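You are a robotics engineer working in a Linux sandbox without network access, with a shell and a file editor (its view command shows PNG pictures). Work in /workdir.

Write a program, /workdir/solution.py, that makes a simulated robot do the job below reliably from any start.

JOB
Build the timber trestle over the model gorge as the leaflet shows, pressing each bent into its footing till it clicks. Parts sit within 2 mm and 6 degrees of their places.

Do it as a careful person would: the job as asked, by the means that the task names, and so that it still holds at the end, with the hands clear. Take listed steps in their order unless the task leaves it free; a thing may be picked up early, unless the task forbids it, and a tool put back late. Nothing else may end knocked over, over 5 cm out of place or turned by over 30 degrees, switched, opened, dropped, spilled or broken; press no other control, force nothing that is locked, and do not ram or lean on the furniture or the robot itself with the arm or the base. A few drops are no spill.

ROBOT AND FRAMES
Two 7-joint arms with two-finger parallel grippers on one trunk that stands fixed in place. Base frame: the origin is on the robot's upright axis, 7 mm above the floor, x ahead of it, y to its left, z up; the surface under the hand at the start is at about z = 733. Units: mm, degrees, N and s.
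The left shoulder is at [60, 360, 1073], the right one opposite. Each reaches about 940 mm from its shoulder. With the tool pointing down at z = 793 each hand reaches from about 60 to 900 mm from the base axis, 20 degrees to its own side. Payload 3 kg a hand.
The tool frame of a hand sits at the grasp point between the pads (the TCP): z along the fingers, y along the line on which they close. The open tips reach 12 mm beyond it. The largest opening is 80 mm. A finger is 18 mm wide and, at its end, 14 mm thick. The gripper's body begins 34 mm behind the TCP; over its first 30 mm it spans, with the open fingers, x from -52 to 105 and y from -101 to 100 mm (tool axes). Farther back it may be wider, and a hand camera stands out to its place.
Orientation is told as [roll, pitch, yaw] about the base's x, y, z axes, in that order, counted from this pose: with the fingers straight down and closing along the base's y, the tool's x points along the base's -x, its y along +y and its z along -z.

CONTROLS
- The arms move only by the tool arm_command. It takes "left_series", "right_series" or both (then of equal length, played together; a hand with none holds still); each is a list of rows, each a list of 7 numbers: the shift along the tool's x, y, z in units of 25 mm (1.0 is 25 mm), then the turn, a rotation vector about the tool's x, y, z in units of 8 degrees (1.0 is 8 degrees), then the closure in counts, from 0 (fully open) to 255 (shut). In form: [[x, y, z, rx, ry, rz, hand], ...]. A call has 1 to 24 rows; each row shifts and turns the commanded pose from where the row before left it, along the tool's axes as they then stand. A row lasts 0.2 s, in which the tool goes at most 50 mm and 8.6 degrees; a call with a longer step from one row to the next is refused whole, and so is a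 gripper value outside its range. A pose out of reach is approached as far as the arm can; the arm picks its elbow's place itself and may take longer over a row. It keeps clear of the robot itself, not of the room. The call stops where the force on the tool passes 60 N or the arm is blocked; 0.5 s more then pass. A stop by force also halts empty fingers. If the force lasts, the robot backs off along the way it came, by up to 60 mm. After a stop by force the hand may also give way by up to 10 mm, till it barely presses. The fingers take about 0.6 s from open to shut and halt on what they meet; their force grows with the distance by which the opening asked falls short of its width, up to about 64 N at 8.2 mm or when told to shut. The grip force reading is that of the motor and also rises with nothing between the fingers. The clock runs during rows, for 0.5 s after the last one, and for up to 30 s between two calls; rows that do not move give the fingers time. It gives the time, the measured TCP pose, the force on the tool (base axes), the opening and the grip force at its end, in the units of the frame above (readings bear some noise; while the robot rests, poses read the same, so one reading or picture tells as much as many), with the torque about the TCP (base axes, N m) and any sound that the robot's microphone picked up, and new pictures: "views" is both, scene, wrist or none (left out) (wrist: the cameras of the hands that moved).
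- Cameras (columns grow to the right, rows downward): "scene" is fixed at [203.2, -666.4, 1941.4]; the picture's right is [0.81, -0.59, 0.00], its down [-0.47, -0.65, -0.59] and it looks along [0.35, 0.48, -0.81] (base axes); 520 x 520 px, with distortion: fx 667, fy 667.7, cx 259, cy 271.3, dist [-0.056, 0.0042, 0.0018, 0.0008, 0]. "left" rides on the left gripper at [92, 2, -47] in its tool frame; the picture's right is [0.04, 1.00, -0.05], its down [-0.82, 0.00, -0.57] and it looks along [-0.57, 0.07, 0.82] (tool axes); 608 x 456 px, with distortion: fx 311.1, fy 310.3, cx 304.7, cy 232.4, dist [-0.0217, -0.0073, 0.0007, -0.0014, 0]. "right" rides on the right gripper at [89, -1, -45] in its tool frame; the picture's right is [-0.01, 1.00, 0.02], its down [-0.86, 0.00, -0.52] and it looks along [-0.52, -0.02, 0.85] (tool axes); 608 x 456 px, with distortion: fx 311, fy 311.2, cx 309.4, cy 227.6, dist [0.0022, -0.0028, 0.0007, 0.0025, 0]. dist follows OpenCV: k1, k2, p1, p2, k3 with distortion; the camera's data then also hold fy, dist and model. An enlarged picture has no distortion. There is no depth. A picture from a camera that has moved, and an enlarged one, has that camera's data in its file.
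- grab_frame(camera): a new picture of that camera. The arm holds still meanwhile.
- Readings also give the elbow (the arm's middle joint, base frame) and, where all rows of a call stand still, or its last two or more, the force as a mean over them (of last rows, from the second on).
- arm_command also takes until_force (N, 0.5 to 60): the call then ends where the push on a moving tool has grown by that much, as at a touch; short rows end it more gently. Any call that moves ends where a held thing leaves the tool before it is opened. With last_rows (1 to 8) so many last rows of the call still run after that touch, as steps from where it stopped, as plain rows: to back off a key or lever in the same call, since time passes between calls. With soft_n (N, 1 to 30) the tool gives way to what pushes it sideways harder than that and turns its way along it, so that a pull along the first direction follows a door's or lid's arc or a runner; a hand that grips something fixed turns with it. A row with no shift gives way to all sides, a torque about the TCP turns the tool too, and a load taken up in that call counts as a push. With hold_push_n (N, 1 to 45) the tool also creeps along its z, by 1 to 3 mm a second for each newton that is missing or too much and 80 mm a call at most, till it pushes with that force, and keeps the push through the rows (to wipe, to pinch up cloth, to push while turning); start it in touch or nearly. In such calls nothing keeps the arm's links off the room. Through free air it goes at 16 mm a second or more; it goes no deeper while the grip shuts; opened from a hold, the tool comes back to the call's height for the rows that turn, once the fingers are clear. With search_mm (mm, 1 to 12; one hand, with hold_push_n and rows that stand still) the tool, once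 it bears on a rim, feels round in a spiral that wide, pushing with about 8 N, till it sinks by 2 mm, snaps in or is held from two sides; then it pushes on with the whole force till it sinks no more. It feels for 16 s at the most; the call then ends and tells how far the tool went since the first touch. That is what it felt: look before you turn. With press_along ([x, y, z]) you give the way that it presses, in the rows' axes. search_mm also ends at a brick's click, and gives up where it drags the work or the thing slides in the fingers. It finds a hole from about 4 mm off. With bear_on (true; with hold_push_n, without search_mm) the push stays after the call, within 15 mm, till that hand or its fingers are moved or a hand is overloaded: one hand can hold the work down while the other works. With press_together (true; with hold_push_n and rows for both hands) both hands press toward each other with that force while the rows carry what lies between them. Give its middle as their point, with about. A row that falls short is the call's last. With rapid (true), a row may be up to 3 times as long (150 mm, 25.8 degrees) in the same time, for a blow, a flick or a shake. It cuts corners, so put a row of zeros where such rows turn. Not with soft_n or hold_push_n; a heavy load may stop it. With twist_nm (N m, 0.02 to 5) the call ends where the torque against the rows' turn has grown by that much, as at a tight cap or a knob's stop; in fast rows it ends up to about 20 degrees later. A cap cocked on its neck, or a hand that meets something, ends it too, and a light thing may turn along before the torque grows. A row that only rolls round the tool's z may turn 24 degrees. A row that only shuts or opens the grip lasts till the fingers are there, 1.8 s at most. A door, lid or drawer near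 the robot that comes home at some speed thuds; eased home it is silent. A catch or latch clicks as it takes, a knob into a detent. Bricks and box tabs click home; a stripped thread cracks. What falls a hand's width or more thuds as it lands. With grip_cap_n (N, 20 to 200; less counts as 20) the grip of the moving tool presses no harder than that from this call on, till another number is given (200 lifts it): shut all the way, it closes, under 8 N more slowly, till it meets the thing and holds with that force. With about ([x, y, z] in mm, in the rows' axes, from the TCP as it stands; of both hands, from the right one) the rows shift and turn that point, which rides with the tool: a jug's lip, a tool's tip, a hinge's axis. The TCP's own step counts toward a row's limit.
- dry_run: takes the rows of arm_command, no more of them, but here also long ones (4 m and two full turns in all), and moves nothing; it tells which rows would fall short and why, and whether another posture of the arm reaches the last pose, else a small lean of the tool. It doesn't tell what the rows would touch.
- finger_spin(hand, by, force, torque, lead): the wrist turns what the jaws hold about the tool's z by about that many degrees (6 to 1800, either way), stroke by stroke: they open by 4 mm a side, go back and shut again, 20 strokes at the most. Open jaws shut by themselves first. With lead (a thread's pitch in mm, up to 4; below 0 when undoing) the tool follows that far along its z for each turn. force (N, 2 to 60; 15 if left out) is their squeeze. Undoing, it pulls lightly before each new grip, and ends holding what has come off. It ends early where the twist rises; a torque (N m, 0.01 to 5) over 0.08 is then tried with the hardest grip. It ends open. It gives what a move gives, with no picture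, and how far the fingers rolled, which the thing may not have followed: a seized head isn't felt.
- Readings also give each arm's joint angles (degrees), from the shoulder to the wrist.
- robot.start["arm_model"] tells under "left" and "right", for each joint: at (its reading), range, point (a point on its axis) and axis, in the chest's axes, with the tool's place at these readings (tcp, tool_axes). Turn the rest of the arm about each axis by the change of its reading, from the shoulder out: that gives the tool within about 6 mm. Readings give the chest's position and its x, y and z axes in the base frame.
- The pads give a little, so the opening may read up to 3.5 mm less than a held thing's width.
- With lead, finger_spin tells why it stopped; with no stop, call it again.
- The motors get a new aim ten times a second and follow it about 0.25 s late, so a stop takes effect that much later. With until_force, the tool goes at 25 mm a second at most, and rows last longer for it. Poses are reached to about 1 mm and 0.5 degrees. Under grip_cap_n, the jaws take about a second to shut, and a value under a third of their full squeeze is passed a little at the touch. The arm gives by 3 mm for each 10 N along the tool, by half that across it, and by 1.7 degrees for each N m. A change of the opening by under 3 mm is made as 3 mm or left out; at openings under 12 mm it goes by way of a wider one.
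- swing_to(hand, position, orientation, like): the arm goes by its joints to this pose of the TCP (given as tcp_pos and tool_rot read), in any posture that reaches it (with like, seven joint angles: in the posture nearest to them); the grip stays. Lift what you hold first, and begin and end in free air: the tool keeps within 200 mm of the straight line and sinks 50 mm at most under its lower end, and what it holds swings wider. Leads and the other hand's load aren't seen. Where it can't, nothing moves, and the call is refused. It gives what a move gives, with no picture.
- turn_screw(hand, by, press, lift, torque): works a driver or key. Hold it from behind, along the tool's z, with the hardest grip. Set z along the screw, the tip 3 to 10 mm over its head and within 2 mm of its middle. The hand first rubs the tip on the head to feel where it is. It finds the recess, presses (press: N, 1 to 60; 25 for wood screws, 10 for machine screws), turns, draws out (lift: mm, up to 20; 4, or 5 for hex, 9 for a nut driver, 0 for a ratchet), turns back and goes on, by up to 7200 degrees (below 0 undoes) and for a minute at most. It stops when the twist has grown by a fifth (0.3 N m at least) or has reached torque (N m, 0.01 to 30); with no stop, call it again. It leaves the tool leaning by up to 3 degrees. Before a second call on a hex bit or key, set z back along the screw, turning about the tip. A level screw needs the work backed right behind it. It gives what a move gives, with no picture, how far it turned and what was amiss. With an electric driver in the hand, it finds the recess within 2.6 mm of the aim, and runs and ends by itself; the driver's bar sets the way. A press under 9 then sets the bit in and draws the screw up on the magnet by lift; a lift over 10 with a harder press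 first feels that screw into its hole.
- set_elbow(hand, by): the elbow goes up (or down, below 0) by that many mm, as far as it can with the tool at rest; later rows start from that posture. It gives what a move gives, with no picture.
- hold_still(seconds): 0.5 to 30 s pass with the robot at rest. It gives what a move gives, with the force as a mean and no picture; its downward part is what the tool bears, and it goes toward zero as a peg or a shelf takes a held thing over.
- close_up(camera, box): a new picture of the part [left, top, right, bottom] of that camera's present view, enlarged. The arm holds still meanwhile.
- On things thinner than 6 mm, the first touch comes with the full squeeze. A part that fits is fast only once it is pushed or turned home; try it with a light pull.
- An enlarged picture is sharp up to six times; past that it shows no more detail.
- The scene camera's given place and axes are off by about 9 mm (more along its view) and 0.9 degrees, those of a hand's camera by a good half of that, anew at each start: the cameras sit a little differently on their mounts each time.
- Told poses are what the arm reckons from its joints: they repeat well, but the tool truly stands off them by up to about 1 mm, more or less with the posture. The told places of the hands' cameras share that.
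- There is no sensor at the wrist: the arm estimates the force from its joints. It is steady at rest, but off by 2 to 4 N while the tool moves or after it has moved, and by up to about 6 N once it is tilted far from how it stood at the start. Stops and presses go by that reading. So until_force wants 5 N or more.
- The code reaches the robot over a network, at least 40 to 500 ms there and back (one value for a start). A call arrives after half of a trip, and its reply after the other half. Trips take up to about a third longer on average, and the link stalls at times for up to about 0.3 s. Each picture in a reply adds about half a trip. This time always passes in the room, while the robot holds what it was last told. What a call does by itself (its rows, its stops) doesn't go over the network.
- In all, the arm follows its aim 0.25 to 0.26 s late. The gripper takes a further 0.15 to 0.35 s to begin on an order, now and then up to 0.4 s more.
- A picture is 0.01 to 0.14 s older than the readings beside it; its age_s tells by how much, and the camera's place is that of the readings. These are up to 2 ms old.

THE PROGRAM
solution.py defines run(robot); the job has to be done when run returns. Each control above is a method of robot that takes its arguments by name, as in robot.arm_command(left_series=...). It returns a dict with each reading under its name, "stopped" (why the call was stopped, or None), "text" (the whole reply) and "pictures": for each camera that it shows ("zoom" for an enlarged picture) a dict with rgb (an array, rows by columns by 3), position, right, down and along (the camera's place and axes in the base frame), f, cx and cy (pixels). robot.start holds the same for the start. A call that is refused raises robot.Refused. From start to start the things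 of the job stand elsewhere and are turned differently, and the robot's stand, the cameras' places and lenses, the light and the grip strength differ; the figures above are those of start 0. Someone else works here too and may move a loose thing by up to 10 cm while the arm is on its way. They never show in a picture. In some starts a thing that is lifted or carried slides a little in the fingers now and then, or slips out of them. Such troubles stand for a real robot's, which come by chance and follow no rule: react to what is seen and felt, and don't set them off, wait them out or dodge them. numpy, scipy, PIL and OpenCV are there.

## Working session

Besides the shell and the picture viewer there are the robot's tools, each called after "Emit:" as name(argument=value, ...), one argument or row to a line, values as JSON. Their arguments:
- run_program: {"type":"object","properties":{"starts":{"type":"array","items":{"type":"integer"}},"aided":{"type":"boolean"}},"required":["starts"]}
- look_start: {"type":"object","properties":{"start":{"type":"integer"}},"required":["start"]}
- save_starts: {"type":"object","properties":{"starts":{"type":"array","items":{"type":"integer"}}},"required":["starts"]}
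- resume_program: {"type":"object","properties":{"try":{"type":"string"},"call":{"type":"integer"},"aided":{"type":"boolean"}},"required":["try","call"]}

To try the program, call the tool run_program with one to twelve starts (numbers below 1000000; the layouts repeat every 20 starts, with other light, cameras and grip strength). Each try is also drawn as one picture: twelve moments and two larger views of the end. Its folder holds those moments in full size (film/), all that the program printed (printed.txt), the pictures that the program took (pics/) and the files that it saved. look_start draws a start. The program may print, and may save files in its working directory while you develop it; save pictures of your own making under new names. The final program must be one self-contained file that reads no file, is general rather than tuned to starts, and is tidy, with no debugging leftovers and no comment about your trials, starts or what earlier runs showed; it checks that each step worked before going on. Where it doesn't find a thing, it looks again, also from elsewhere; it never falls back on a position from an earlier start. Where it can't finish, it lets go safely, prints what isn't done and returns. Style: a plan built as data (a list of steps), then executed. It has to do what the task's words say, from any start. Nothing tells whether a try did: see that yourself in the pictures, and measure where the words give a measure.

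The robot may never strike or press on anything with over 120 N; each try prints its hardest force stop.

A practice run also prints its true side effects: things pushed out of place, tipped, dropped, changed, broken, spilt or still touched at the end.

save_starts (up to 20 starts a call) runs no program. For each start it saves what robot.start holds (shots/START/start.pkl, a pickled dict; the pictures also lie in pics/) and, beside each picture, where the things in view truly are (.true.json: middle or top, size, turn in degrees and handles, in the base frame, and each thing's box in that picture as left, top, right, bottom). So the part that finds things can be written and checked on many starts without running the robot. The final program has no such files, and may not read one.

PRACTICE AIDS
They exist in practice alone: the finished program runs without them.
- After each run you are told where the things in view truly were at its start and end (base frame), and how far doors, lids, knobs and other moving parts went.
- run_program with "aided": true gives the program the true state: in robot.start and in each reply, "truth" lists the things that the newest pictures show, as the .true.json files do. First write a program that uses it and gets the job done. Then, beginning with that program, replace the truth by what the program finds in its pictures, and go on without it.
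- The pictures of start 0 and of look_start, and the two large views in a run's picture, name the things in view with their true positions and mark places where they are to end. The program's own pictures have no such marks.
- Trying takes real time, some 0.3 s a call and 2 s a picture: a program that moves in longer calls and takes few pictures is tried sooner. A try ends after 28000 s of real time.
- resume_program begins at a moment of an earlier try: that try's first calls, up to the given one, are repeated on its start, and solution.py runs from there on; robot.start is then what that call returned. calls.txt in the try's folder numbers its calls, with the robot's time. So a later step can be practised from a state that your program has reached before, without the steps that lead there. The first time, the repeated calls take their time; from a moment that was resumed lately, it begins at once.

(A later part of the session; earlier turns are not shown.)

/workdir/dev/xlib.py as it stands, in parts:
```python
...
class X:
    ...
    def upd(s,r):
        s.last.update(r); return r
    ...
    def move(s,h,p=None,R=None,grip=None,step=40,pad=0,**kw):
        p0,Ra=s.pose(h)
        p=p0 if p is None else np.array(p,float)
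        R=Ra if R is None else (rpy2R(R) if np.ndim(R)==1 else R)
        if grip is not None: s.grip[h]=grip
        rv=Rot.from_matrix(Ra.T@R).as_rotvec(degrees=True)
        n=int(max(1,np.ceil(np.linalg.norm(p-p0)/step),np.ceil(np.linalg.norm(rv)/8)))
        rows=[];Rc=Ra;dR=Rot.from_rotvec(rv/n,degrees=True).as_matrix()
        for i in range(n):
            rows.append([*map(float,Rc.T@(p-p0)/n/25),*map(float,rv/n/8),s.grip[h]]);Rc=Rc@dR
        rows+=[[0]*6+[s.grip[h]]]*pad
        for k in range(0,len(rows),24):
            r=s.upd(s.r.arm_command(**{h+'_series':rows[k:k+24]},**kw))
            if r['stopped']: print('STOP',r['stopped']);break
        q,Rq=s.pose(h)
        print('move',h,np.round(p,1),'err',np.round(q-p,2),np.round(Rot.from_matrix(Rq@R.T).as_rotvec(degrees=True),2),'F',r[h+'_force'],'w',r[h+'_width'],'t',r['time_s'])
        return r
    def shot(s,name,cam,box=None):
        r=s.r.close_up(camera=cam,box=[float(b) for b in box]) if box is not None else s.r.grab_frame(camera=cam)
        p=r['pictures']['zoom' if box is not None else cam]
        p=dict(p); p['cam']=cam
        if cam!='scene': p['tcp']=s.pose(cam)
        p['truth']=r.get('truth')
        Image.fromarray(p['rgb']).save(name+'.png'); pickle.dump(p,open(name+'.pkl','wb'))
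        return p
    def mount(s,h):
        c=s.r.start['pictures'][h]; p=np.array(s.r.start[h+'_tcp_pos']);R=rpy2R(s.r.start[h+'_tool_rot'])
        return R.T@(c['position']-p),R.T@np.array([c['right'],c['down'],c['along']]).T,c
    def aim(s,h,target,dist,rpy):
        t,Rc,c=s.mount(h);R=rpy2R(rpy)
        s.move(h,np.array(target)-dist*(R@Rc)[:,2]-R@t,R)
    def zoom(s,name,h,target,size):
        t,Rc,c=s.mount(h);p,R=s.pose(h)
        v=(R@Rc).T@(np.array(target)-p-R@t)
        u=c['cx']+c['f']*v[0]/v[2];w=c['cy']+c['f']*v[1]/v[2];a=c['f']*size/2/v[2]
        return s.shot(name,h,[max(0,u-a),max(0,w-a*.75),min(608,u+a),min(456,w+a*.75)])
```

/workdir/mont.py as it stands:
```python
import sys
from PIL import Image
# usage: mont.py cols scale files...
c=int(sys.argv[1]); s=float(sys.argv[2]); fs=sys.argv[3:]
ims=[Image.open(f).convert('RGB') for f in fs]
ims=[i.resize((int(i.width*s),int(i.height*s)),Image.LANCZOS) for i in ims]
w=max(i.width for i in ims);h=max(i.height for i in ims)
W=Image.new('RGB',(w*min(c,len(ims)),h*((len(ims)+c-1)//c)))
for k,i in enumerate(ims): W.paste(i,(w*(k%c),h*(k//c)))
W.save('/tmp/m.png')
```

Emit:
run_program(
  starts=[2],
  aided=true,
)

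```text
start 2: the program ran to its end; ended at 100 s after 75 calls; force stops 0; side effects: none; picture: runs/005_start2/film.png
truly, at the start (base frame, mm): stone abutment middle [708.0, -310.0, 765.0], turned -70.0 degrees; fire barrel platform middle [538.0, 122.0, 766.0], turned -153.0 degrees; stone abutment middle [808.0, -241.0, 751.0], turned -136.0 degrees; fire barrel platform middle [497.0, 2.0, 752.0], turned -9.0 degrees; stringer span middle [542.0, -246.0, 762.0], turned -92.0 degrees; stringer span middle [600.0, -249.0, 762.0], turned -92.0 degrees; stringer span middle [657.0, -251.0, 762.0], turned -92.0 degrees; bridge track middle [581.0, -6.0, 769.0], turned -93.0 degrees; short trestle bent middle [595.0, 275.0, 777.0], turned -92.0 degrees; medium trestle bent middle [706.0, 221.0, 786.0], turned 88.0 degrees; tall trestle bent middle [599.0, 166.0, 793.0], turned 104.0 degrees; medium trestle bent middle [690.0, 256.0, 786.0], turned 78.0 degrees; short trestle bent middle [599.0, 246.0, 777.0], turned 87.0 degrees; model gorge middle [663.0, -10.0, 791.0], turned -92.0 degrees; trestle board middle [642.0, -9.0, 753.0], turned -92.0 degrees
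truly, at the end (base frame, mm): stone abutment middle [708.0, -310.0, 765.0], turned -70.0 degrees; stone abutment middle [808.0, -241.0, 751.0], turned -136.0 degrees; fire barrel platform middle [497.0, 2.0, 752.0], turned -9.0 degrees; stringer span middle [542.0, -246.0, 762.0], turned -92.0 degrees; stringer span middle [600.0, -249.0, 762.0], turned -92.0 degrees; stringer span middle [657.0, -251.0, 762.0], turned -92.0 degrees; bridge track middle [581.0, -6.0, 769.0], turned -93.0 degrees; model gorge middle [663.0, -10.0, 791.0], turned -92.0 degrees; trestle board middle [642.0, -9.0, 753.0], turned -92.0 degrees; trestle leaflet middle [913.0, -12.0, 875.0], turned -92.0 degrees
, 104.4, -6.8, 44.2, -52.2]
move left [588.8  54.8 918.5] err [-0.14  0.18 -0.49] [-0.2   0.2   0.07] F [1.9, 0.8, -0.5] w 80.0 t 37.8
[588.6  54.8 917.8] [-20.1, -9.8, -0.2] [6.6, 18.6, 23.1, 126.4, 19.0, 19.6, 8.5]
move left [641.   51.  902.5] err [ 0.34  1.11 -0.1 ] [0.  0.2 0. ] F [-0.6, 1.1, 0.9] w 80.0 t 41.9
[641.   51.7 902.2] [-0.2, 0.1, -0.1] [21.0, 30.2, 7.8, 102.1, -5.0, 48.0, 30.9]
344.4 310.9 224.1 (454, 608, 3)
move left [ 450.  400. 1050.] err [-1.5 -2.   0.8] [ 0.2 -0.2  0.3] F [-0.2, -0.3, 1.3] w 80.0 t 48.8
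move right [594.8 -17.7 997.2] err [0.26 0.51 0.27] [-0.1  0.1  0. ] F [-0.7, 0.1, -0.1] w 80.0 t 52.0
[594.8 -18.2 997.8] [0.0, 0.0, 0.0] [22.7, 19.1, 10.9, 104.3, -4.2, 56.9, 35.3]
move right [655.  -55.6 968.9] err [ 0.54 -0.1  -0.02] [-0.01 -0.14  0.12] F [-0.3, 1.0, 0.3] w 80.0 t 56.8
[655.5 -55.9 968.6] [-0.1, 9.9, 40.0] [17.0, 33.2, 13.5, 85.5, -9.8, 72.2, -7.1]
move right [596.1   7.3 949.9] err [0.61 0.81 0.4 ] [-0.2  -0.09 -0.12] F [-0.2, 1.2, -0.8] w 80.0 t 62.5
[596.4   7.7 950.7] [-0.1, -12.1, -40.1] [37.0, 23.8, -0.3, 105.1, -15.4, 49.5, 86.7]
move right [657.4 -79.4 945.3] err [-0.61  0.72 -0.35] [ 0.18 -0.13  0.28] F [-0.7, 1.6, 0.8] w 80.0 t 69.0
[657.  -79.1 944.8] [-0.2, -10.2, 80.0] [-0.3, 26.8, 26.3, 106.0, -4.4, 43.9, -54.1]
move right [602.4 -69.1 926.5] err [ 0.02  0.22 -0.38] [ 0.2   0.3  -0.17] F [-0.5, 1.0, 0.0] w 80.0 t 74.4
[602.5 -68.8 926.2] [20.1, -9.7, 0.0] [6.4, 18.2, 21.4, 124.8, 20.1, 22.0, 6.4]
move right [653.5 -65.2 904.2] err [ 0.1  -1.14  0.09] [-0.4  0.1 -0.2] F [-0.4, 1.3, 0.1] w 80.0 t 78.5
[653.5 -65.7 904.4] [-0.1, -0.1, -0.2] [20.4, 30.8, 6.7, 100.7, -4.8, 48.8, 29.5]
356.6 300.6 224.2 (454, 608, 3)
move right [ 450. -400. 1050.] err [ 1.  -0.8  0.2] [-0.   0.1  0.5] F [0.0, 1.6, 0.1] w 80.0 t 85.4
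move right [ 520. -100.  950.] err [1.8 0.3 0.3] [-0.1  0.1 -0.3] F [-0.8, 0.6, -0.7] w 80.0 t 88.1
move left [ 538.2  143.8 1045.2] err [-0.19 -0.49  1.44] [-0.3  -0.06  0.08] F [3.8, 0.5, -3.7] w 80.0 t 91.7
(array([ 521.7, -100.6,  950.1]), array([[-0.99998629,  0.00523596,  0.        ],
       [ 0.00523596,  0.99998629,  0.        ],
       [ 0.        ,  0.        , -1.        ]]))
move right [ 520. -100.  950.] err [0.8 0.3 0.3] [-0.   0.1 -0. ] F [0.7, 1.9, -0.1] w 23.8 t 97.6
(array([520.8, -99.7, 950.3]), array([[-1.66533454e-16,  9.99998477e-01, -1.74532837e-03],
       [ 1.00000000e+00,  1.66533454e-16, -2.16840434e-19],
       [ 0.00000000e+00, -1.74532837e-03, -9.99998477e-01]]))
```

```bash
cd /workdir/runs/004_start2;  python3 ../../mont.py 3 1 h[0-5].png leftfull.png leftfullz.png left1a.png
```

```text
bash: cd: /workdir/runs/004_start2: No such file or directory
python3.13: can't open file '/workdir/../../mont.py': [Errno 2] No such file or directory
```

View /tmp/m.png

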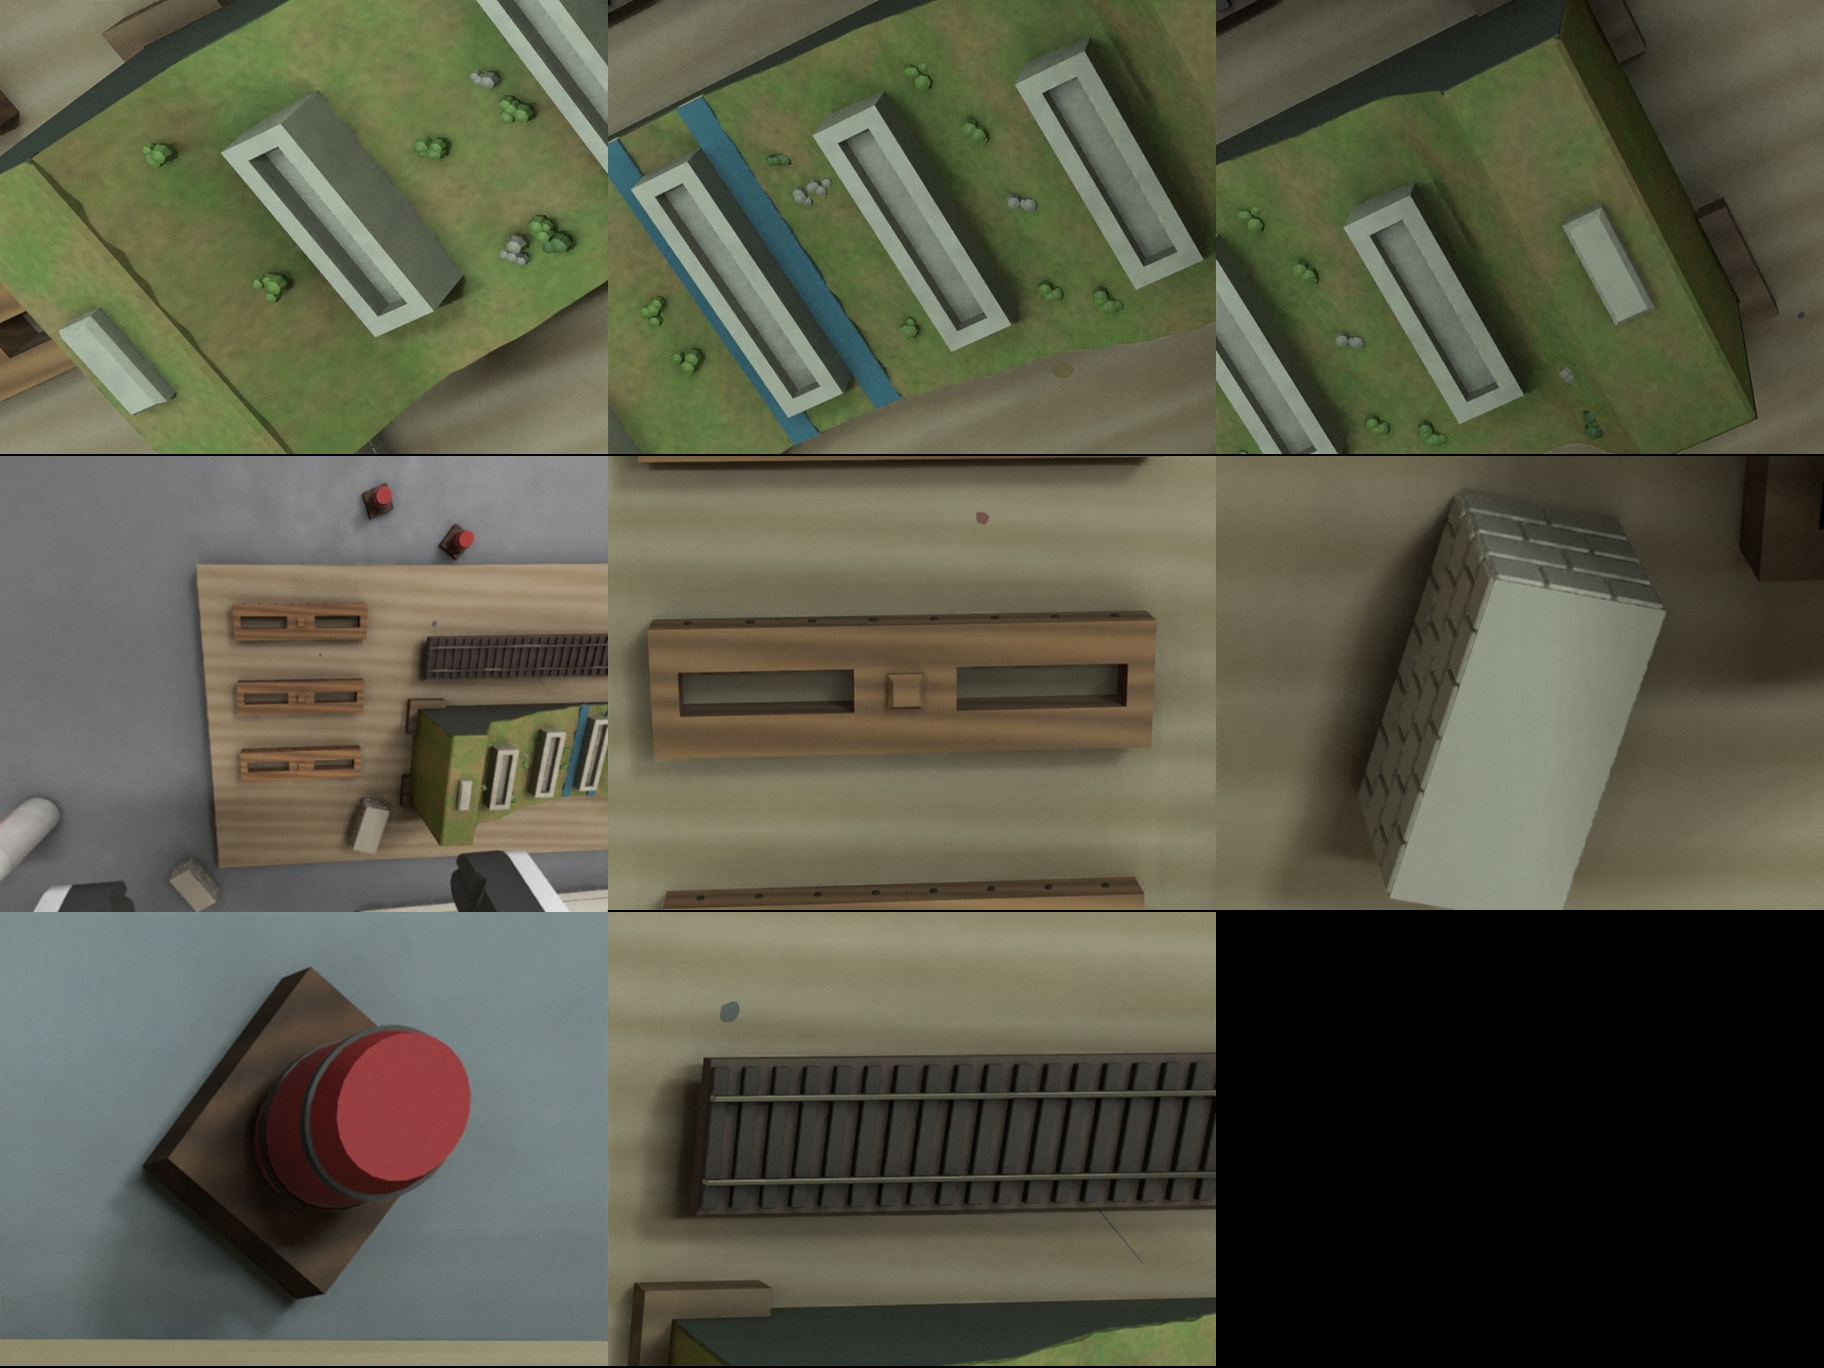

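```bash
rm /tmp/m.png; cd /workdir/runs/005_start2; head -14 printed.txt | cut -c1-110;  python3 ../../mont.py 3 0.8 h[0-5].png leftfull.png leftfullz.png left1a.png
```

```text
move right [ 450. -450. 1050.] err [-0.2 -0.4 -0.4] [0.2 0.  0. ] F [0.6, 1.4, -1.1] w 80.0 t 2.3
move left [ 551.5  199.5 1062.2] err [-0.1 -0.3  0. ] [ 0.  -0.  -0.1] F [-0.2, 0.7, 1.2] w 80.0 t 3.4
move left [ 551.4  199.2 1062.2] err [0.  0.  0.1] [0. 0. 0.] F [-0.2, 0.7, 1.2] w 80.0 t 4.4
move left [ 551.7  199.2 1062.3] err [-0.3  0.   0. ] [0. 0. 0.] F [-0.2, 0.7, 1.2] w 80.0 t 5.5
move left [ 551.7  199.2 1062.3] err [-0.3  0.   0. ] [0. 0. 0.] F [-0.3, 0.6, 1.2] w 80.0 t 6.5
move left [ 551.4  199.5 1062.3] err [ 0.5  0.8 -0.3] [-0.   0.   0.1] F [-1.6, 0.4, 2.1] w 80.0 t 7.5
move left [ 551.9  200.6 1062. ] err [ 0.  -0.4 -0.1] [0. 0. 0.] F [-1.7, 0.4, 2.0] w 80.0 t 8.5
move left [ 551.9  200.2 1062.2] err [ 0.   0.  -0.2] [0. 0. 0.] F [-1.7, 0.4, 2.0] w 80.0 t 9.6
move left [ 551.6  199.9 1061.7] err [0.3 0.3 0.3] [0. 0. 0.] F [-1.7, 0.4, 2.0] w 80.0 t 10.6
move left [ 553.9  200.2 1062. ] err [-0.5 -0.8  0.5] [0. 0. 0.] F [-1.6, 0.2, 1.1] w 80.0 t 11.6
move left [ 553.4  199.4 1062.5] err [-0.2  0.  -0.1] [0. 0. 0.] F [-1.6, 0.3, 1.1] w 80.0 t 12.6
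move left [ 551.2  199.4 1062.4] err [ 0.6  0.6 -0.4] [0. 0. 0.] F [0.2, 0.4, 1.8] w 80.0 t 13.6
move left [577.5   6.7 992.1] err [-0.47 -1.05  0.55] [ 0.1 -0.1 -0.2] F [0.3, 0.3, 1.2] w 80.0 t 15.7
[576.9   6.1 992.6] [-0.1, -0.1, -0.2] [23.0, 18.1, 12.4, 106.8, -4.6, 55.5, 37.2]
```

View /tmp/m.png

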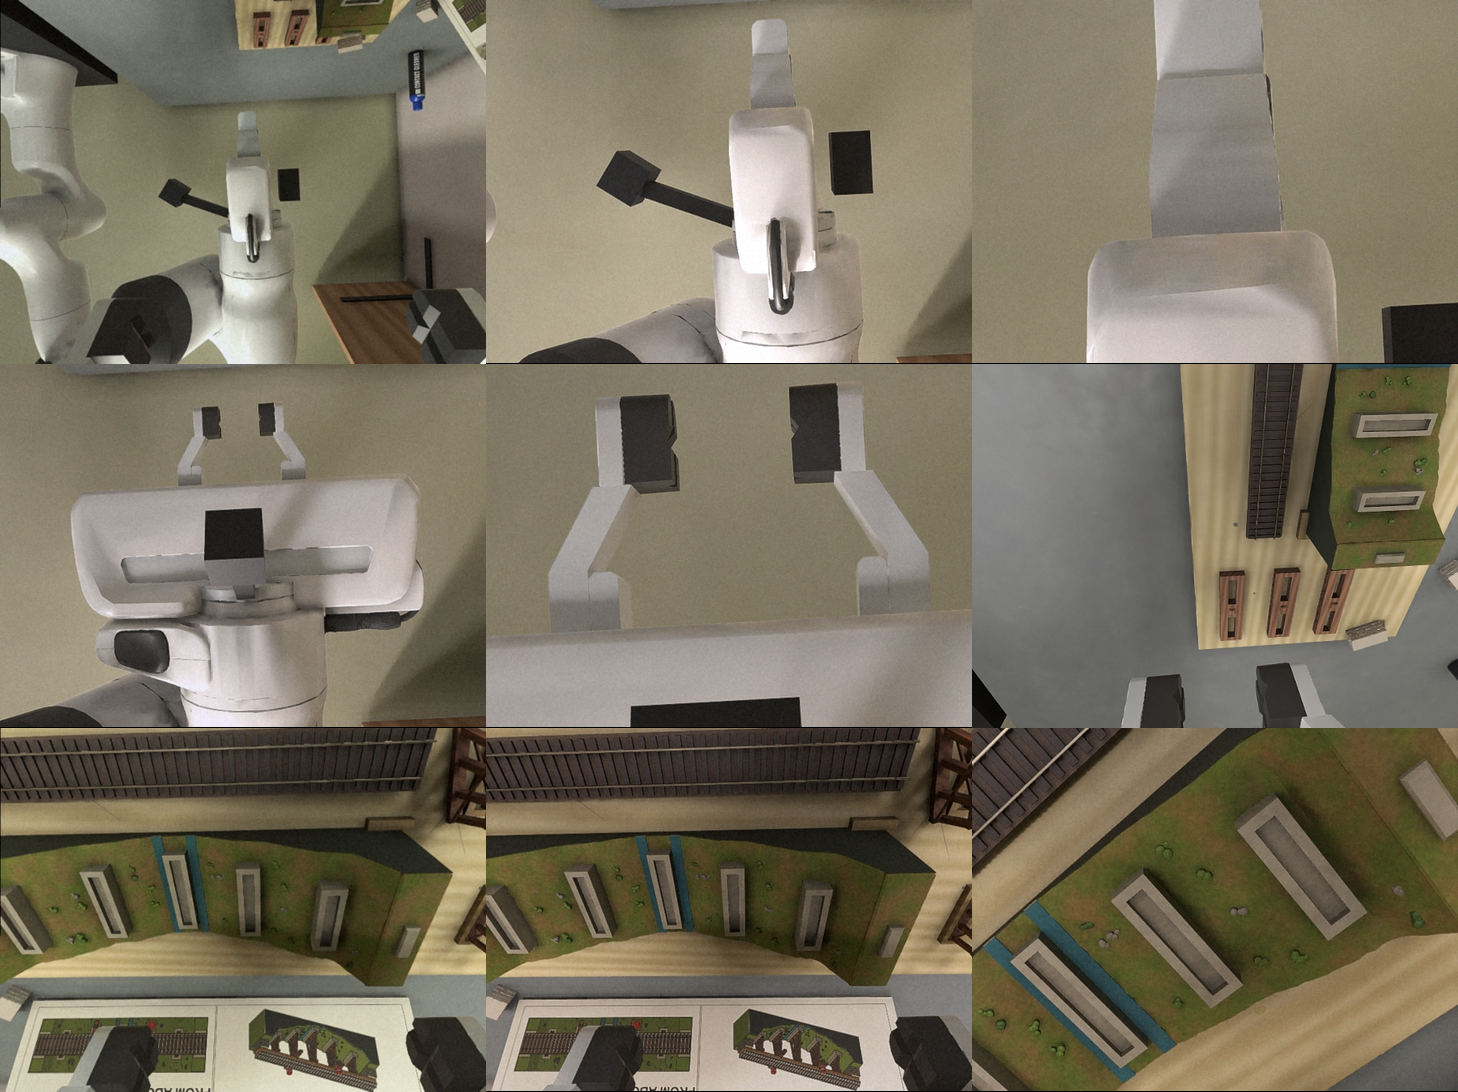

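```bash
cd /workdir && mkdir -p src && cat > src/10_geom.py <<'EOF'
import itertools
from dataclasses import dataclass, field

import cv2
import numpy as np
from scipy.spatial import ConvexHull
from scipy.spatial.transform import Rotation


# ---------------------------------------------------------------- poses (4 x 4, mm and degrees)

def pose(at=(0, 0, 0), turn=None):
    T = np.eye(4)
    T[:3, 3] = at
    if turn is not None:
        T[:3, :3] = turn
    return T


def spin(vector):
    return cv2.Rodrigues(np.radians(np.asarray(vector, float)))[0]


def spin_of(R):
    return Rotation.from_matrix(R[:3, :3]).as_rotvec(degrees=True)


def shift(x=0.0, y=0.0, z=0.0):
    return pose((x, y, z))


def turned(x=0.0, y=0.0, z=0.0):
    return pose(turn=spin((x, y, z)))


def inverse(T):
    return pose(-T[:3, :3].T @ T[:3, 3], T[:3, :3].T)


def apply(T, points):
    return np.asarray(points, float) @ T[:3, :3].T + T[:3, 3]


def nudged(T, by):
    """T shifted by by[:3] and turned about its own origin by by[3:6], both in the parent's axes."""
    return pose(T[:3, 3] + by[:3], spin(by[3:6]) @ T[:3, :3])


def gap(A, B):
    """Distance and angle between two poses."""
    return np.linalg.norm(A[:3, 3] - B[:3, 3]), np.linalg.norm(spin_of(A[:3, :3].T @ B[:3, :3]))


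def between(A, B, share):
    return nudged(A, share * np.r_[B[:3, 3] - A[:3, 3], spin_of(B[:3, :3] @ A[:3, :3].T)])


def unit(v):
    v = np.asarray(v, float)
    return v / np.maximum(np.linalg.norm(v, axis=-1, keepdims=True), 1e-9)


def heading(T):
    return np.degrees(np.arctan2(T[1, 0], T[0, 0]))


def lean(T):
    """Angle between a pose's z axis and the upright."""
    return np.degrees(np.arccos(np.clip(T[2, 2], -1, 1)))


# ---------------------------------------------------------------- solids

def ring(x, y, z, at=(0, 0)):
    return np.array([(at[0] + a * x / 2, at[1] + b * y / 2, z) for a, b in ((-1, -1), (1, -1), (1, 1), (-1, 1))])


def block(x, y, low, high, at=(0, 0), taper=0.0):
    """A solid is a lower and an upper ring of corners. This one is x by y at its foot."""
    return np.array([ring(x, y, low, at), ring(x - 2 * taper, y - 2 * taper, high, at)])


def drum(lower, upper, low, high, sides=16):
    a = np.arange(sides) * 2 * np.pi / sides
    return np.array([np.c_[r * np.cos(a), r * np.sin(a), np.full(sides, z)] for r, z in ((lower, low), (upper, high))])


def faces(solid):
    """Outward planes (normal, offset) of a solid: its sides, then its foot and its top."""
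    low, high = solid
    normals = unit(np.r_[np.cross(np.roll(low, -1, 0) - low, high - low),
                         [np.cross(low[1] - low[0], low[2] - low[1]), np.cross(high[1] - high[0], high[2] - high[1])]])
    points = np.r_[low, low[:1], high[:1]]
    normals *= np.sign(((points - solid.mean((0, 1))) * normals).sum(1))[:, None]
    return np.c_[normals, -(normals * points).sum(1)]


class Shape:
    """A union of convex solids, with points along the edges of the first `drawn` of them."""

    def __init__(self, solids, drawn=None, step=1.0):
        self.solids = solids
        planes = [faces(s) for s in solids]
        self.planes = np.concatenate(planes)
        self.firsts = np.cumsum([0] + [len(p) for p in planes[:-1]])
        self.corners = np.concatenate([s.reshape(-1, 3) for s in solids])
        self.low, self.high = self.corners.min(0), self.corners.max(0)
        self.middle = (self.low + self.high) / 2
        self.radius = np.linalg.norm(self.corners - self.middle, axis=1).max()
        if drawn != 0:
            self._sample_edges(planes[:drawn], step)

    def _sample_edges(self, planes, step):
        rows, first = [], 0
        for plane in planes:
            n = len(plane) - 2
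            for i in range(n):
                j = (i + 1) % n
                for a, b, other, smooth in ((i, j, n, 0), (n + i, n + j, n + 1, 0), (j, n + j, j, n > 4)):
                    count = max(1, int(np.linalg.norm(self.corners[first + a] - self.corners[first + b]) / step))
                    rows += [(first + a, first + b, (k + 1) / (count + 1), smooth, *plane[i, :3], *plane[other, :3])
                             for k in range(count)]
            first += 2 * n
        rows = np.array(rows)
        a, b = self.corners[rows[:, 0].astype(int)], self.corners[rows[:, 1].astype(int)]
        points, one, two = a + rows[:, 2:3] * (b - a), rows[:, 4:7], rows[:, 7:10]
        keep = np.all([self.distance(points + 0.04 * p - 0.02 * q) > 0.004 for p, q in ((one, two), (two, one))], 0)
        self.samples = rows[keep, :3]
        self.points, self.along, self.smooth = points[keep], unit(b - a)[keep], rows[keep, 3] > 0
        self.sides = np.array([one[keep], two[keep]])

    def distance(self, points):
        """A lower bound of the distance to the shape; negative inside it."""
        return np.maximum.reduceat(points @ self.planes[:, :3].T + self.planes[:, 3], self.firsts, 1).min(1)

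    def hides(self, eye, points, grow=-0.03):
        """Which of the points cannot be seen from the eye."""
        start = self.planes[:, :3] @ eye + self.planes[:, 3] - grow
        rate = (points - eye) @ self.planes[:, :3].T
        cut = -start / np.where(np.abs(rate) < 1e-9, 1e-9, rate)
        enter = np.maximum.reduceat(np.where(rate < -1e-9, cut, 0), self.firsts, 1)
        leave = np.minimum.reduceat(np.where(rate < -1e-9, 1, np.minimum(cut, 1)), self.firsts, 1)
        return (enter < leave).any(1)

    def edges_seen(self, eye, among=slice(None)):
        """Indices of the edge points that show from the eye."""
        index = np.arange(len(self.points))[among]
        front = (self.sides[:, index] * unit(eye - self.points[index])).sum(2) > 0
        index = index[np.where(self.smooth[index], front[0] ^ front[1], front[0] | front[1])]
        return index[~self.hides(eye, self.points[index])]


EOF
cat > src/30_vision.py <<'EOF'
# ---------------------------------------------------------------- pictures

def camera_pose(picture):
    axes = np.array([picture["right"], picture["down"], picture["along"]], float).T
    return pose(picture["position"], Rotation.from_matrix(axes).as_matrix())


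class View:
    """An undistorted picture. `told` is the camera's pose as reported, `at` the corrected one."""

    def __init__(self, picture, correction=np.eye(4), covers=()):
        self.rgb = np.ascontiguousarray(picture["rgb"], np.uint8)
        self.f = float(picture["f"])
        self.centre = np.array([picture["cx"], picture["cy"]], float) - 0.5
        if picture.get("dist") is not None:
            lens = np.array([[self.f, 0, self.centre[0]], [0, picture.get("fy", self.f), self.centre[1]], [0, 0, 1]])
            ideal = lens.copy()
            ideal[1, 1] = self.f
            self.rgb = cv2.undistort(self.rgb, lens, np.array(picture["dist"], float), None, ideal)
        self.size = np.array(self.rgb.shape[1::-1])
        self.told = camera_pose(picture)
        self.at = self.told @ correction
        self.covers = list(covers)
        self._tones = {}

    def tones(self, blur):
        """Logarithmic brightness and two colour differences: steps in them do not depend on the light."""
        if blur not in self._tones:
            r, g, b = cv2.split(np.log(cv2.GaussianBlur(self.rgb.astype(np.float32), (0, 0), 0.6) + 14))
            self._tones[blur] = cv2.GaussianBlur(cv2.merge([(r + g + b) / 3, r - g, (r + g) / 2 - b]), (0, 0), blur)
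        return self._tones[blur]

    def flat(self, points):
        """Pixels of points given in the camera's axes."""
        return points[..., :2] / np.maximum(points[..., 2:], 1.0) * self.f + self.centre

    def pixels(self, points):
        return self.flat(apply(inverse(self.at), points))

    def shows(self, pixels, border=2):
        return np.all((pixels >= border) & (pixels <= self.size - 1 - border), -1)

    def rays(self, pixels):
        slopes = (np.asarray(pixels, float) - self.centre) / self.f
        return np.concatenate([slopes, np.ones_like(slopes[..., :1])], -1) @ self.at[:3, :3].T

    def on_level(self, pixels, z):
        rays = self.rays(pixels)
        return self.at[:3, 3] + rays * (z - self.at[2, 3]) / np.minimum(rays[..., 2:], -1e-3)


def sample(image, pixels):
    grid = np.ascontiguousarray(pixels, np.float32).reshape(pixels.shape[0], -1, 2)
    found = cv2.remap(image, grid, None, cv2.INTER_LINEAR, borderMode=cv2.BORDER_REPLICATE)
    return found.reshape(pixels.shape[:-1] + image.shape[2:])


# ---------------------------------------------------------------- fitting shapes to edges

def visible_edges(view, shape, seen_as, covers, among=slice(None)):
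    """Indices, pixels and picture normals of the edge points of a shape whose pose in the camera is seen_as."""
    index = shape.edges_seen(np.linalg.inv(seen_as)[:3, 3], among)
    points = apply(seen_as, shape.points[index])
    keep = view.shows(view.flat(points), 4) & (points[:, 2] > 20)
    for cover, at, grow in [*covers, *view.covers]:
        if keep.any():
            local = inverse(at) @ view.at
            keep[keep] = ~cover.hides(local[:3, 3], apply(local, points[keep]), grow)
    index, points = index[keep], points[keep]
    pixels = view.flat(points)
    along = view.flat(points + shape.along[index] @ seen_as[:3, :3].T) - pixels
    keep = np.linalg.norm(along, axis=1) * points[:, 2] / view.f > 0.3
    return index[keep], pixels[keep], unit(along[keep, ::-1] * (1, -1))


def edge_offsets(view, pixels, normals, reach):
    """Offsets along the normals of the three best steps in tone within reach, and their strengths."""
    blur = 0.7 if reach < 7 else 1.2 if reach < 16 else 2.0
    pitch = 0.7 * blur
    steps = np.arange(-int(reach / pitch) - 2, int(reach / pitch) + 3) * pitch
    line = pixels[:, None] + steps[:, None] * normals[:, None]
    side = (normals[:, ::-1] * (1, -1))[:, None] * 1.5 * blur
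    tones = [sample(view.tones(blur), line + k * side) for k in (-2, -1, 0, 1, 2)]
    mean = sum(tones) / 5
    across = np.linalg.norm(mean[:, 2:] - mean[:, :-2], axis=2) / (2 * pitch) * np.hypot(blur, 0.9) * 2.5
    skew = np.linalg.norm(tones[3] - tones[1], axis=2)[:, 2:-2] / (3 * blur) * np.hypot(blur, 0.9) * 2.5
    before, here, after = across[:, :-2], across[:, 1:-1], across[:, 2:]
    strength = np.where((here > before) & (here >= after) & (skew < 0.5 * here + 0.02), here, 0)
    offset = steps[2:-2] + pitch * np.clip(0.5 * (before - after) / np.minimum(before - 2 * here + after, -1e-9), -1, 1)
    best = np.argsort(-strength, 1)[:, :3]
    return np.take_along_axis(offset, best, 1), np.take_along_axis(strength, best, 1)


def lone_edges(pixels, normals, apart=3.0):
    """False for edge points that have a parallel edge so close by that the two blur into one."""
    delta = pixels[None] - pixels[:, None]
    across = np.abs((delta * normals[:, None]).sum(2))
    near = (delta ** 2).sum(2) < 64
    return ~(near & (across > 0.6) & (across < apart) & (np.abs(normals @ normals.T) > 0.95)).any(1)


@dataclass
class Fit:
    values: np.ndarray
    spread: np.ndarray
    scores: list
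    counts: list

    @property
    def score(self):
        """Share of the expected edge points at which the pictures show an edge."""
        return float(np.dot(self.scores, self.counts) / max(sum(self.counts), 25))


def fit_edges(sights, poses_of, leeway, reaches, most=350):
    """Find the values for which the shapes' edges lie on the pictures' edges.

    sights: (view, shape, covers); poses_of(values): the shape's pose in the camera for each sight;
    leeway: how far each value may plausibly be from zero; reaches: search widths in mm, round by round.
    """
    leeway = np.asarray(leeway, float)
    values = np.zeros(len(leeway))
    for reach in reaches:
        found = []
        for (view, shape, covers), seen_as in zip(sights, poses_of(values)):
            index, pixels, normals = visible_edges(view, shape, seen_as, covers)
            keep = np.arange(len(index))[::len(index) // most + 1]
            per_mm = view.f / max(apply(seen_as, shape.points[index].mean(0) if len(index) else shape.middle)[2], 20)
            width = max(reach * per_mm, 2.0)
            if width < 7:
                keep = keep[lone_edges(pixels[keep], normals[keep])]
            index, pixels, normals = index[keep], pixels[keep], normals[keep]
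            offset, strength = edge_offsets(view, pixels, normals, width) if len(index) else np.zeros((2, 0, 3))
            trust = strength ** 2 / (strength ** 2 + 0.07 ** 2) * np.sqrt(strength / (strength[:, :1] + 1e-9))
            found.append((view, shape.points[index], normals, (pixels * normals).sum(1)[:, None] + offset, trust,
                          np.full(len(index), width), np.full(len(index), max(0.8, 0.16 * per_mm))))
        goal, trust, width, close = (np.concatenate([f[k] for f in found]) for k in (3, 4, 5, 6))

        def lines(trial):
            return np.concatenate([(f[0].flat(apply(T, f[1])) * f[2]).sum(1) for f, T in zip(found, poses_of(trial))])

        here = lines(values)
        slopes = np.array([(lines(values + 1e-3 * row) - here) * 1e3 for row in np.diag(leeway)]).T
        change, rows = np.zeros(len(leeway)), np.arange(len(here))
        for share in (0.7, 0.5, 0.35, 0.25, 0.2, 0.2):
            errors = goal - (here + slopes @ change)[:, None]
            weights = trust / (1 + (errors / (share * width[:, None] + 0.2)) ** 2) ** 2
            pick = weights.argmax(1)
            weight = weights[rows, pick] / (0.25 * width + 0.8) ** 2
            normal = slopes.T @ (slopes * weight[:, None]) + np.eye(len(leeway))
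            change = np.linalg.solve(normal, slopes.T @ (weight * (goal[rows, pick] - here)) - values / leeway)
        values = values + change * leeway
    hits = (np.minimum(trust * 2.5, 1) * (np.abs(goal - lines(values)[:, None]) < close[:, None])).max(1)
    counts = [len(f[1]) for f in found]
    scores = [h.mean() if len(h) else 0.0 for h in np.split(hits, np.cumsum(counts)[:-1])]
    return Fit(values, np.sqrt(np.diag(np.linalg.inv(normal))) * leeway, scores, counts)


EOF
cat > dev/tools.py <<'EOF'
import glob,pickle,sys,os
from PIL import Image
for _f in sorted(glob.glob('/workdir/src/*.py')): exec(compile(open(_f).read(),_f,'exec'))
np.set_printoptions(precision=2,suppress=True,linewidth=170)
def load(f,corr=np.eye(4)):
    p=pickle.load(open(f,'rb')); v=View(p,corr); v.p=p; v.name=os.path.basename(f)[:-4]; return v
def draw(v,items,up=1,gain=None,covers=()):
    im=v.rgb.astype(np.float32); im=np.clip(255*(im*(gain or 230/np.percentile(im,99.5))/255)**.7,0,255).astype(np.uint8)
    im=cv2.resize(im,None,fx=up,fy=up,interpolation=cv2.INTER_CUBIC)
    for k,(sh,T) in enumerate(items):
        i,px,n=visible_edges(v,sh,inverse(v.at)@T,covers)
        for u in np.round((px+.5)*up-.5).astype(int): im[u[1],u[0]]=[(255,0,255),(0,255,255),(255,255,0),(0,255,0)][k%4]
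    return im
def mont(ims,c=3,s=1,out='/tmp/m.png'):
    ims=[cv2.resize(i,None,fx=s,fy=s,interpolation=cv2.INTER_AREA) if s!=1 else i for i in ims]
    h=max(i.shape[0] for i in ims);w=max(i.shape[1] for i in ims);c=min(c,len(ims))
    W=np.zeros((h*((len(ims)+c-1)//c),w*c,3),np.uint8)
    for k,i in enumerate(ims): W[h*(k//c):h*(k//c)+i.shape[0],w*(k%c):w*(k%c)+i.shape[1]]=i
    Image.fromarray(W).save(out)
def shapefit(sights,makers,P,sig,poses_of,leeway,reaches):
    """sights: (view,key,covers); makers[key](P)->(solids,drawn); P dict; sig dict of free params"""
    names=list(sig); lw=np.r_[leeway,[sig[n] for n in names]]; n0=len(leeway); x=np.zeros(len(lw))
    def PP(x): return {**P,**{n:P[n]+d for n,d in zip(names,x[n0:])}}
    for reach in reaches:
        shapes={k:Shape(*m(PP(x))) for k,m in makers.items()}; F=[]
        for (v,k,cov),T in zip(sights,poses_of(x[:n0])):
            i,px,nn=visible_edges(v,shapes[k],T,cov)
            w=max(2,reach*v.f/apply(T,shapes[k].middle)[2])
            if w<7 and len(i): m=lone_edges(px,nn);i,px,nn=i[m],px[m],nn[m]
            o,s=edge_offsets(v,px,nn,w) if len(i) else np.zeros((2,0,3))
            F.append((v,k,shapes[k].samples[i],nn,(px*nn).sum(1)[:,None]+o,s**2/(s**2+.07**2)*np.sqrt(s/(s[:,:1]+1e-9)),np.full(len(i),w)))
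        goal,trust,width=(np.concatenate([f[j] for f in F]) for j in (4,5,6))
        def lines(x):
            C={k:np.concatenate([s.reshape(-1,3) for s in m(PP(x))[0]]) for k,m in makers.items()};out=[]
            for f,T in zip(F,poses_of(x[:n0])):
                S=f[2];a=C[f[1]][S[:,0].astype(int)];b=C[f[1]][S[:,1].astype(int)]
                out.append((f[0].flat(apply(T,a+S[:,2:]*(b-a)))*f[3]).sum(1))
            return np.concatenate(out)
        here=lines(x);J=np.array([(lines(x+1e-3*r)-here)*1e3 for r in np.diag(lw)]).T;ch=np.zeros(len(lw));rows=np.arange(len(here))
        for share in (.7,.5,.35,.25,.2,.2):
            e=goal-(here+J@ch)[:,None];W=trust/(1+(e/(share*width[:,None]+.2))**2)**2;pk=W.argmax(1);w=W[rows,pk]/(.25*width+.8)**2
            N=J.T@(J*w[:,None])+np.eye(len(lw));ch=np.linalg.solve(N,J.T@(w*(goal[rows,pk]-here))-x/lw)
        x=x+ch*lw
    e=e[rows,pk];sp=np.sqrt(np.diag(np.linalg.inv(N)))*lw
    print('med|e|',np.array([np.median(np.abs(q)) if len(q) else -1 for q in np.split(e,np.cumsum([len(f[2]) for f in F])[:-1])]))
    print(' '.join(f'{n}={PP(x)[n]:.2f}'+(f'(~{s:.2f})' if s>.05 else '') for n,s in zip(names,sp[n0:])))
    return x[:n0],PP(x)
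EOF
cat > dev/mg.py <<'EOF'
exec(open('/workdir/dev/tools.py').read())
D='/workdir/runs/005_start2/'
V=[load(f) for h in ('left','right') for f in sorted(glob.glob(D+h+'[0-9][ab].pkl'))]
P=dict(y1=48,y2=96,z0=17,z1=30.5,z2=49.5,L0=54.5,L1=47.5,L2=39,W=8,wx=3,wy=3,py=134,pl=20,pw=8,pz=67.3,pt=.8)
def gorge(P):
    S=[]
    for k in (-2,-1,0,1,2):
        a=abs(k);y=np.sign(k)*P.get(f'y{a}',0);z=P[f'z{a}'];L=P[f'L{a}'];W=P['W']
        for s in (-1,1):
            S.append(block(L+2*P['wx'],P['wy'],z-.3,z,(0,y+s*(W+P['wy'])/2)))
            S.append(block(P['wx'],W,z-.3,z,(s*(L+P['wx'])/2,y)))
    for s in (-1,1): S.append(block(P['pl'],P['pw'],P['pz']-.3,P['pz'],(0,s*P['py'])))
    n=len(S)
    for q in S[:n]:
        q=q.copy();q[1,:,2]-=.1;q[0,:,2]-=3;S.append(q)
    return S,n
s=296/288;Sc=np.diag([s,s,s,1]);G=shift(663,-10,756.4)@turned(z=-2.5)
def cams(x): return [nudged(v.told,x[16+6*(i//2):22+6*(i//2)])@nudged(np.eye(4),x[4:10] if v.p['cam']=='left' else x[10:16]) for i,v in enumerate(V)]
def GG(x): return nudged(G,np.r_[x[:3],0,0,x[3]])
def po(x): return [inverse(c)@GG(x)@Sc for c in cams(x)]
if __name__=='__main__':
    x,P=shapefit([(v,'g',[]) for v in V],{'g':gorge},P,{k:(1.5 if k[0] in 'zLpy' else .4) for k in P if k not in('pz','pt')},po,[.7,.7,.5,.3]+[4,4,4,.5,.5,.5]*2+[.15,.15,.15,.03,.03,.03]*12,[8,8,6,4,3,2,2,1,1,.5,.5])
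    print(x[:4],x[4:10],x[10:16]);print(x[16:].reshape(-1,6))
    for v,c in zip(V,cams(x)): v.at=c
    mont([draw(v,[(Shape(*gorge(P),step=.5),GG(x)@Sc)]) for v in (V[2],V[15])],2,1)
EOF
python3 dev/mg.py
```

```text
med|e| [0.1  0.11 0.14 0.24 0.2  0.13 0.22 0.29 0.17 0.22 0.16 0.17 0.14 0.11 0.09 0.13 0.13 0.17 0.1  0.21 0.17 0.15 0.13 0.12]
y1=47.80(~0.06) y2=95.59(~0.12) z0=16.94(~0.08) z1=30.28(~0.06) z2=49.38 L0=53.94(~0.08) L1=46.29(~0.07) L2=38.66(~0.06) W=14.55 wx=3.68 wy=-0.03 py=132.78(~0.17) pl=21.28(~0.10) pw=7.78(~0.05)
[ 0.33 -0.22 -1.08 -0.02] [-0.46 -0.32 10.36 -0.34 -0.07 -0.07] [-1.88  1.86  7.65  0.11  0.06  0.52]
[[ 0.14  0.19 -0.16  0.03 -0.    0.03]
 [-0.13  0.21  0.11  0.02  0.03  0.01]
 [ 0.52  0.31  0.09  0.05 -0.07  0.01]
 [-0.34  0.39 -0.21  0.06  0.06 -0.04]
 [-0.03  0.04  0.06  0.01 -0.01 -0.01]
 [ 0.01  0.07  0.17  0.02 -0.01 -0.01]
 [ 0.13 -0.13 -0.14 -0.02 -0.   -0.02]
 [-0.17 -0.05 -0.   -0.01  0.02  0.  ]
 [ 0.26 -0.5  -0.23 -0.01  0.   -0.03]
 [-0.38 -0.41  0.11 -0.    0.04  0.03]
 [-0.08 -0.03  0.23 -0.   -0.02  0.03]
 [ 0.05 -0.08  0.08 -0.01 -0.01 -0.01]]
```

View /tmp/m.png

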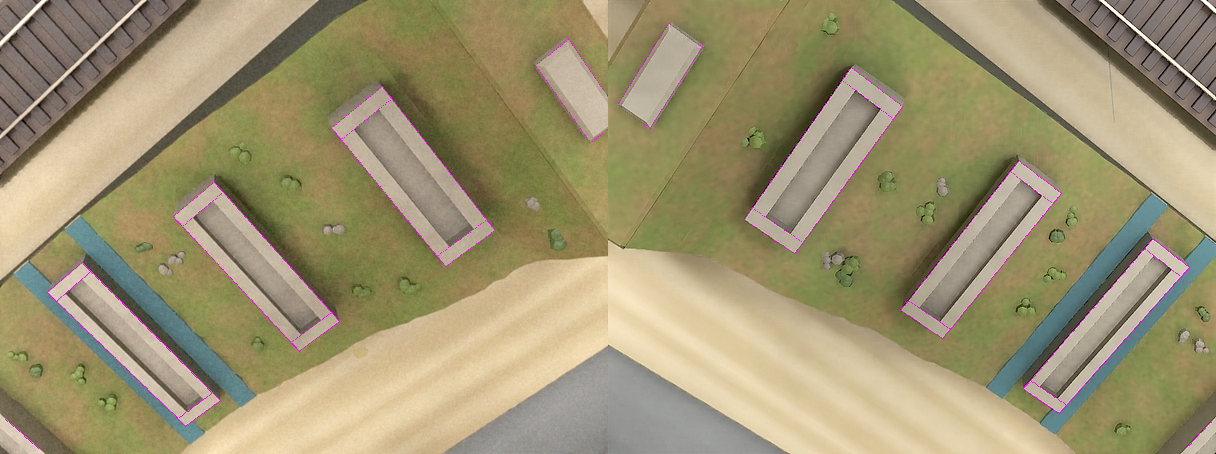

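```bash
cd /workdir && python3 - <<'EOF'
import re
s=open('dev/mg.py').read()
s=s.replace("P=dict(y1=48,y2=96,z0=17,z1=30.5,z2=49.5,L0=54.5,L1=47.5,L2=39,W=8,wx=3,wy=3,py=134,pl=20,pw=8,pz=67.3,pt=.8)","P=dict(y1=47.8,y2=95.6,z0=16.94,z1=30.3,z2=49.4,L0=54,L1=46.3,L2=38.7,W=7.5,wx=3.6,wy=3.5,py=133.5,pl=21.3,pw=7.8,pz=66,pt=1.2,ph=2.5)")
s=s.replace("    for s in (-1,1): S.append(block(P['pl'],P['pw'],P['pz']-.3,P['pz'],(0,s*P['py'])))\n    n=len(S)\n    for q in S[:n]:","    for s in (-1,1): S.append(block(P['pl'],P['pw'],P['pz'],P['pz']+P['ph'],(0,s*P['py']),P['pt']))\n    n=len(S)\n    for q in S[:n-2]:")
s=s.replace("nudged(np.eye(4),x[4:10] if v.p['cam']=='left' else x[10:16])","nudged(np.eye(4),x[4:10]+[-0.46,-0.32,10.36,-0.34,-0.07,-0.07] if v.p['cam']=='left' else x[10:16]+[-1.88,1.86,7.65,0.11,0.06,0.52])")
s=s.replace("shift(663,-10,756.4)","shift(663.3,-10.2,755.3)").replace("[8,8,6,4,3,2,2,1,1,.5,.5]","[1.5,1.5,1,1,.5,.5]").replace("not in('pz','pt')","not in ('z0',)")
s=s.replace("def po(x): return [inverse(c)@GG(x)@Sc for c in cams(x)]","def po(x): return [np.array([[1+x[-3-(v.p['cam']=='left')]/100,0,x[-2]/v.f,0],[0,1+x[-3-(v.p['cam']=='left')]/100+x[-5-(v.p['cam']=='left')]/100,x[-1]/v.f,0],[0,0,1,0],[0,0,0,1]])@inverse(c)@GG(x)@Sc for v,c in zip(V,cams(x))]")
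s=s.replace("[.15,.15,.15,.03,.03,.03]*12","[.2,.2,.2,.03,.03,.03]*12+[1,1,1,1,1,1]").replace("x[16:].reshape(-1,6)","x[-6:]")
open('dev/mg.py','w').write(s)
EOF
python3 dev/mg.py; python3 -c "
import json
for h in ('left','right'): print(open(f'/workdir/runs/005_start2/pics/000_{h}.json').read()[-150:])"
cat > dev/e3.py <<'EOF'
def run(robot):
    x=X(robot)
    g=np.array([663,-10,791.])
    x.move('right',[450,-450,1050])
    h='left'
    for k,(dist,rpy) in enumerate(((260,[0,0,0]),(260,[0,-15,-90]),(270,[0,-15,70]),(260,[0,-30,-50]))):
        x.aim(h,[640,220,790],dist,rpy); x.upd(robot.hold_still(seconds=0.5))
        x.zoom(f'G{h}{k}',h,g+[0,70,0],200)
        x.zoom(f'short{k}',h,[595,275,777],80)
        x.zoom(f'medium{k}',h,[690,256,786] if k!=2 else [706,221,786],125)
        x.zoom(f'tall{k}',h,[599,166,793],125)
        x.shot(f'W{h}{k}',h,[0,0,608,456])
    x.move(h,[450,400,1050],[0,0,0])
    h='right'
    for k,(dist,rpy) in enumerate(((260,[0,0,0]),(260,[0,-15,90]),(280,[0,-15,-60]),(280,[0,-30,40]))):
        x.aim(h,[620,-200,770],dist,rpy); x.upd(robot.hold_still(seconds=0.5))
        x.zoom(f'G{h}{k}',h,g+[0,-70,0],200)
        x.zoom(f'stringer{k}',h,[600,-249,762],130)
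        x.zoom(f'track{k}',h,[577,-115,769],110)
        x.shot(f'W{h}{k}',h,[0,0,608,456])
    for k,(dist,rpy) in enumerate(((200,[0,0,0]),(220,[0,-25,80]),(220,[0,-25,-30]))):
        x.aim(h,[708,-310,765],dist,rpy); x.upd(robot.hold_still(seconds=0.5))
        x.zoom(f'abutment{k}',h,[708,-310,765],75)
    x.move(h,[500,-100,950])
    for k,(dist,rpy) in enumerate(((170,[0,0,0]),(200,[0,-35,60]),(200,[0,-25,-30]))):
        x.aim(h,[497,2,752],dist,rpy); x.upd(robot.hold_still(seconds=0.5))
        x.zoom(f'platform{k}',h,[497,2,752],55)
        x.shot(f'W{h}{k+4}',h,[0,0,608,456])
EOF
sed -i "s/        print('move',h,/        if getattr(s,'verbose',0) or np.linalg.norm(q-p)>3: print('move',h,/" dev/xlib.py
cat dev/xlib.py dev/e3.py > solution.py
```

```text
med|e| [0.11 0.09 0.13 0.11 0.13 0.1  0.16 0.18 0.13 0.13 0.14 0.11 0.11 0.11 0.09 0.06 0.09 0.06 0.06 0.05 0.05 0.09 0.07 0.08]
y1=47.79(~0.08) y2=95.58(~0.16) z1=30.31 z2=49.42(~0.07) L0=53.98(~0.10) L1=46.31(~0.09) L2=38.67(~0.07) W=7.15 wx=3.69 wy=3.69 py=132.85(~0.22) pl=21.18(~0.09) pw=7.76(~0.05) pz=67.26(~0.11) pt=0.98 ph=1.26
[ 0.09 -0.02 -0.36 -0.01] [-0.02 -0.17  0.13  0.07  0.03 -0.01] [-0.02 -0.08  0.27  0.09  0.01 -0.01]
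[-0.03 -0.08  0.04  0.01  0.19 -1.05]
 -0.0535, -0.814], "f": 343.9, "cx": 313.0, "cy": 224.3, "fy": 343.7, "dist": [0.0152, -0.0064, 0.0013, 0.0003, 0], "model": "radial", "age_s": 0.031}
7, 0.0241, -0.8447], "f": 360.2, "cx": 300.9, "cy": 224.9, "fy": 360.0, "dist": [-0.0049, 0.0, 0.0003, -0.0002, 0], "model": "radial", "age_s": 0.037}
```

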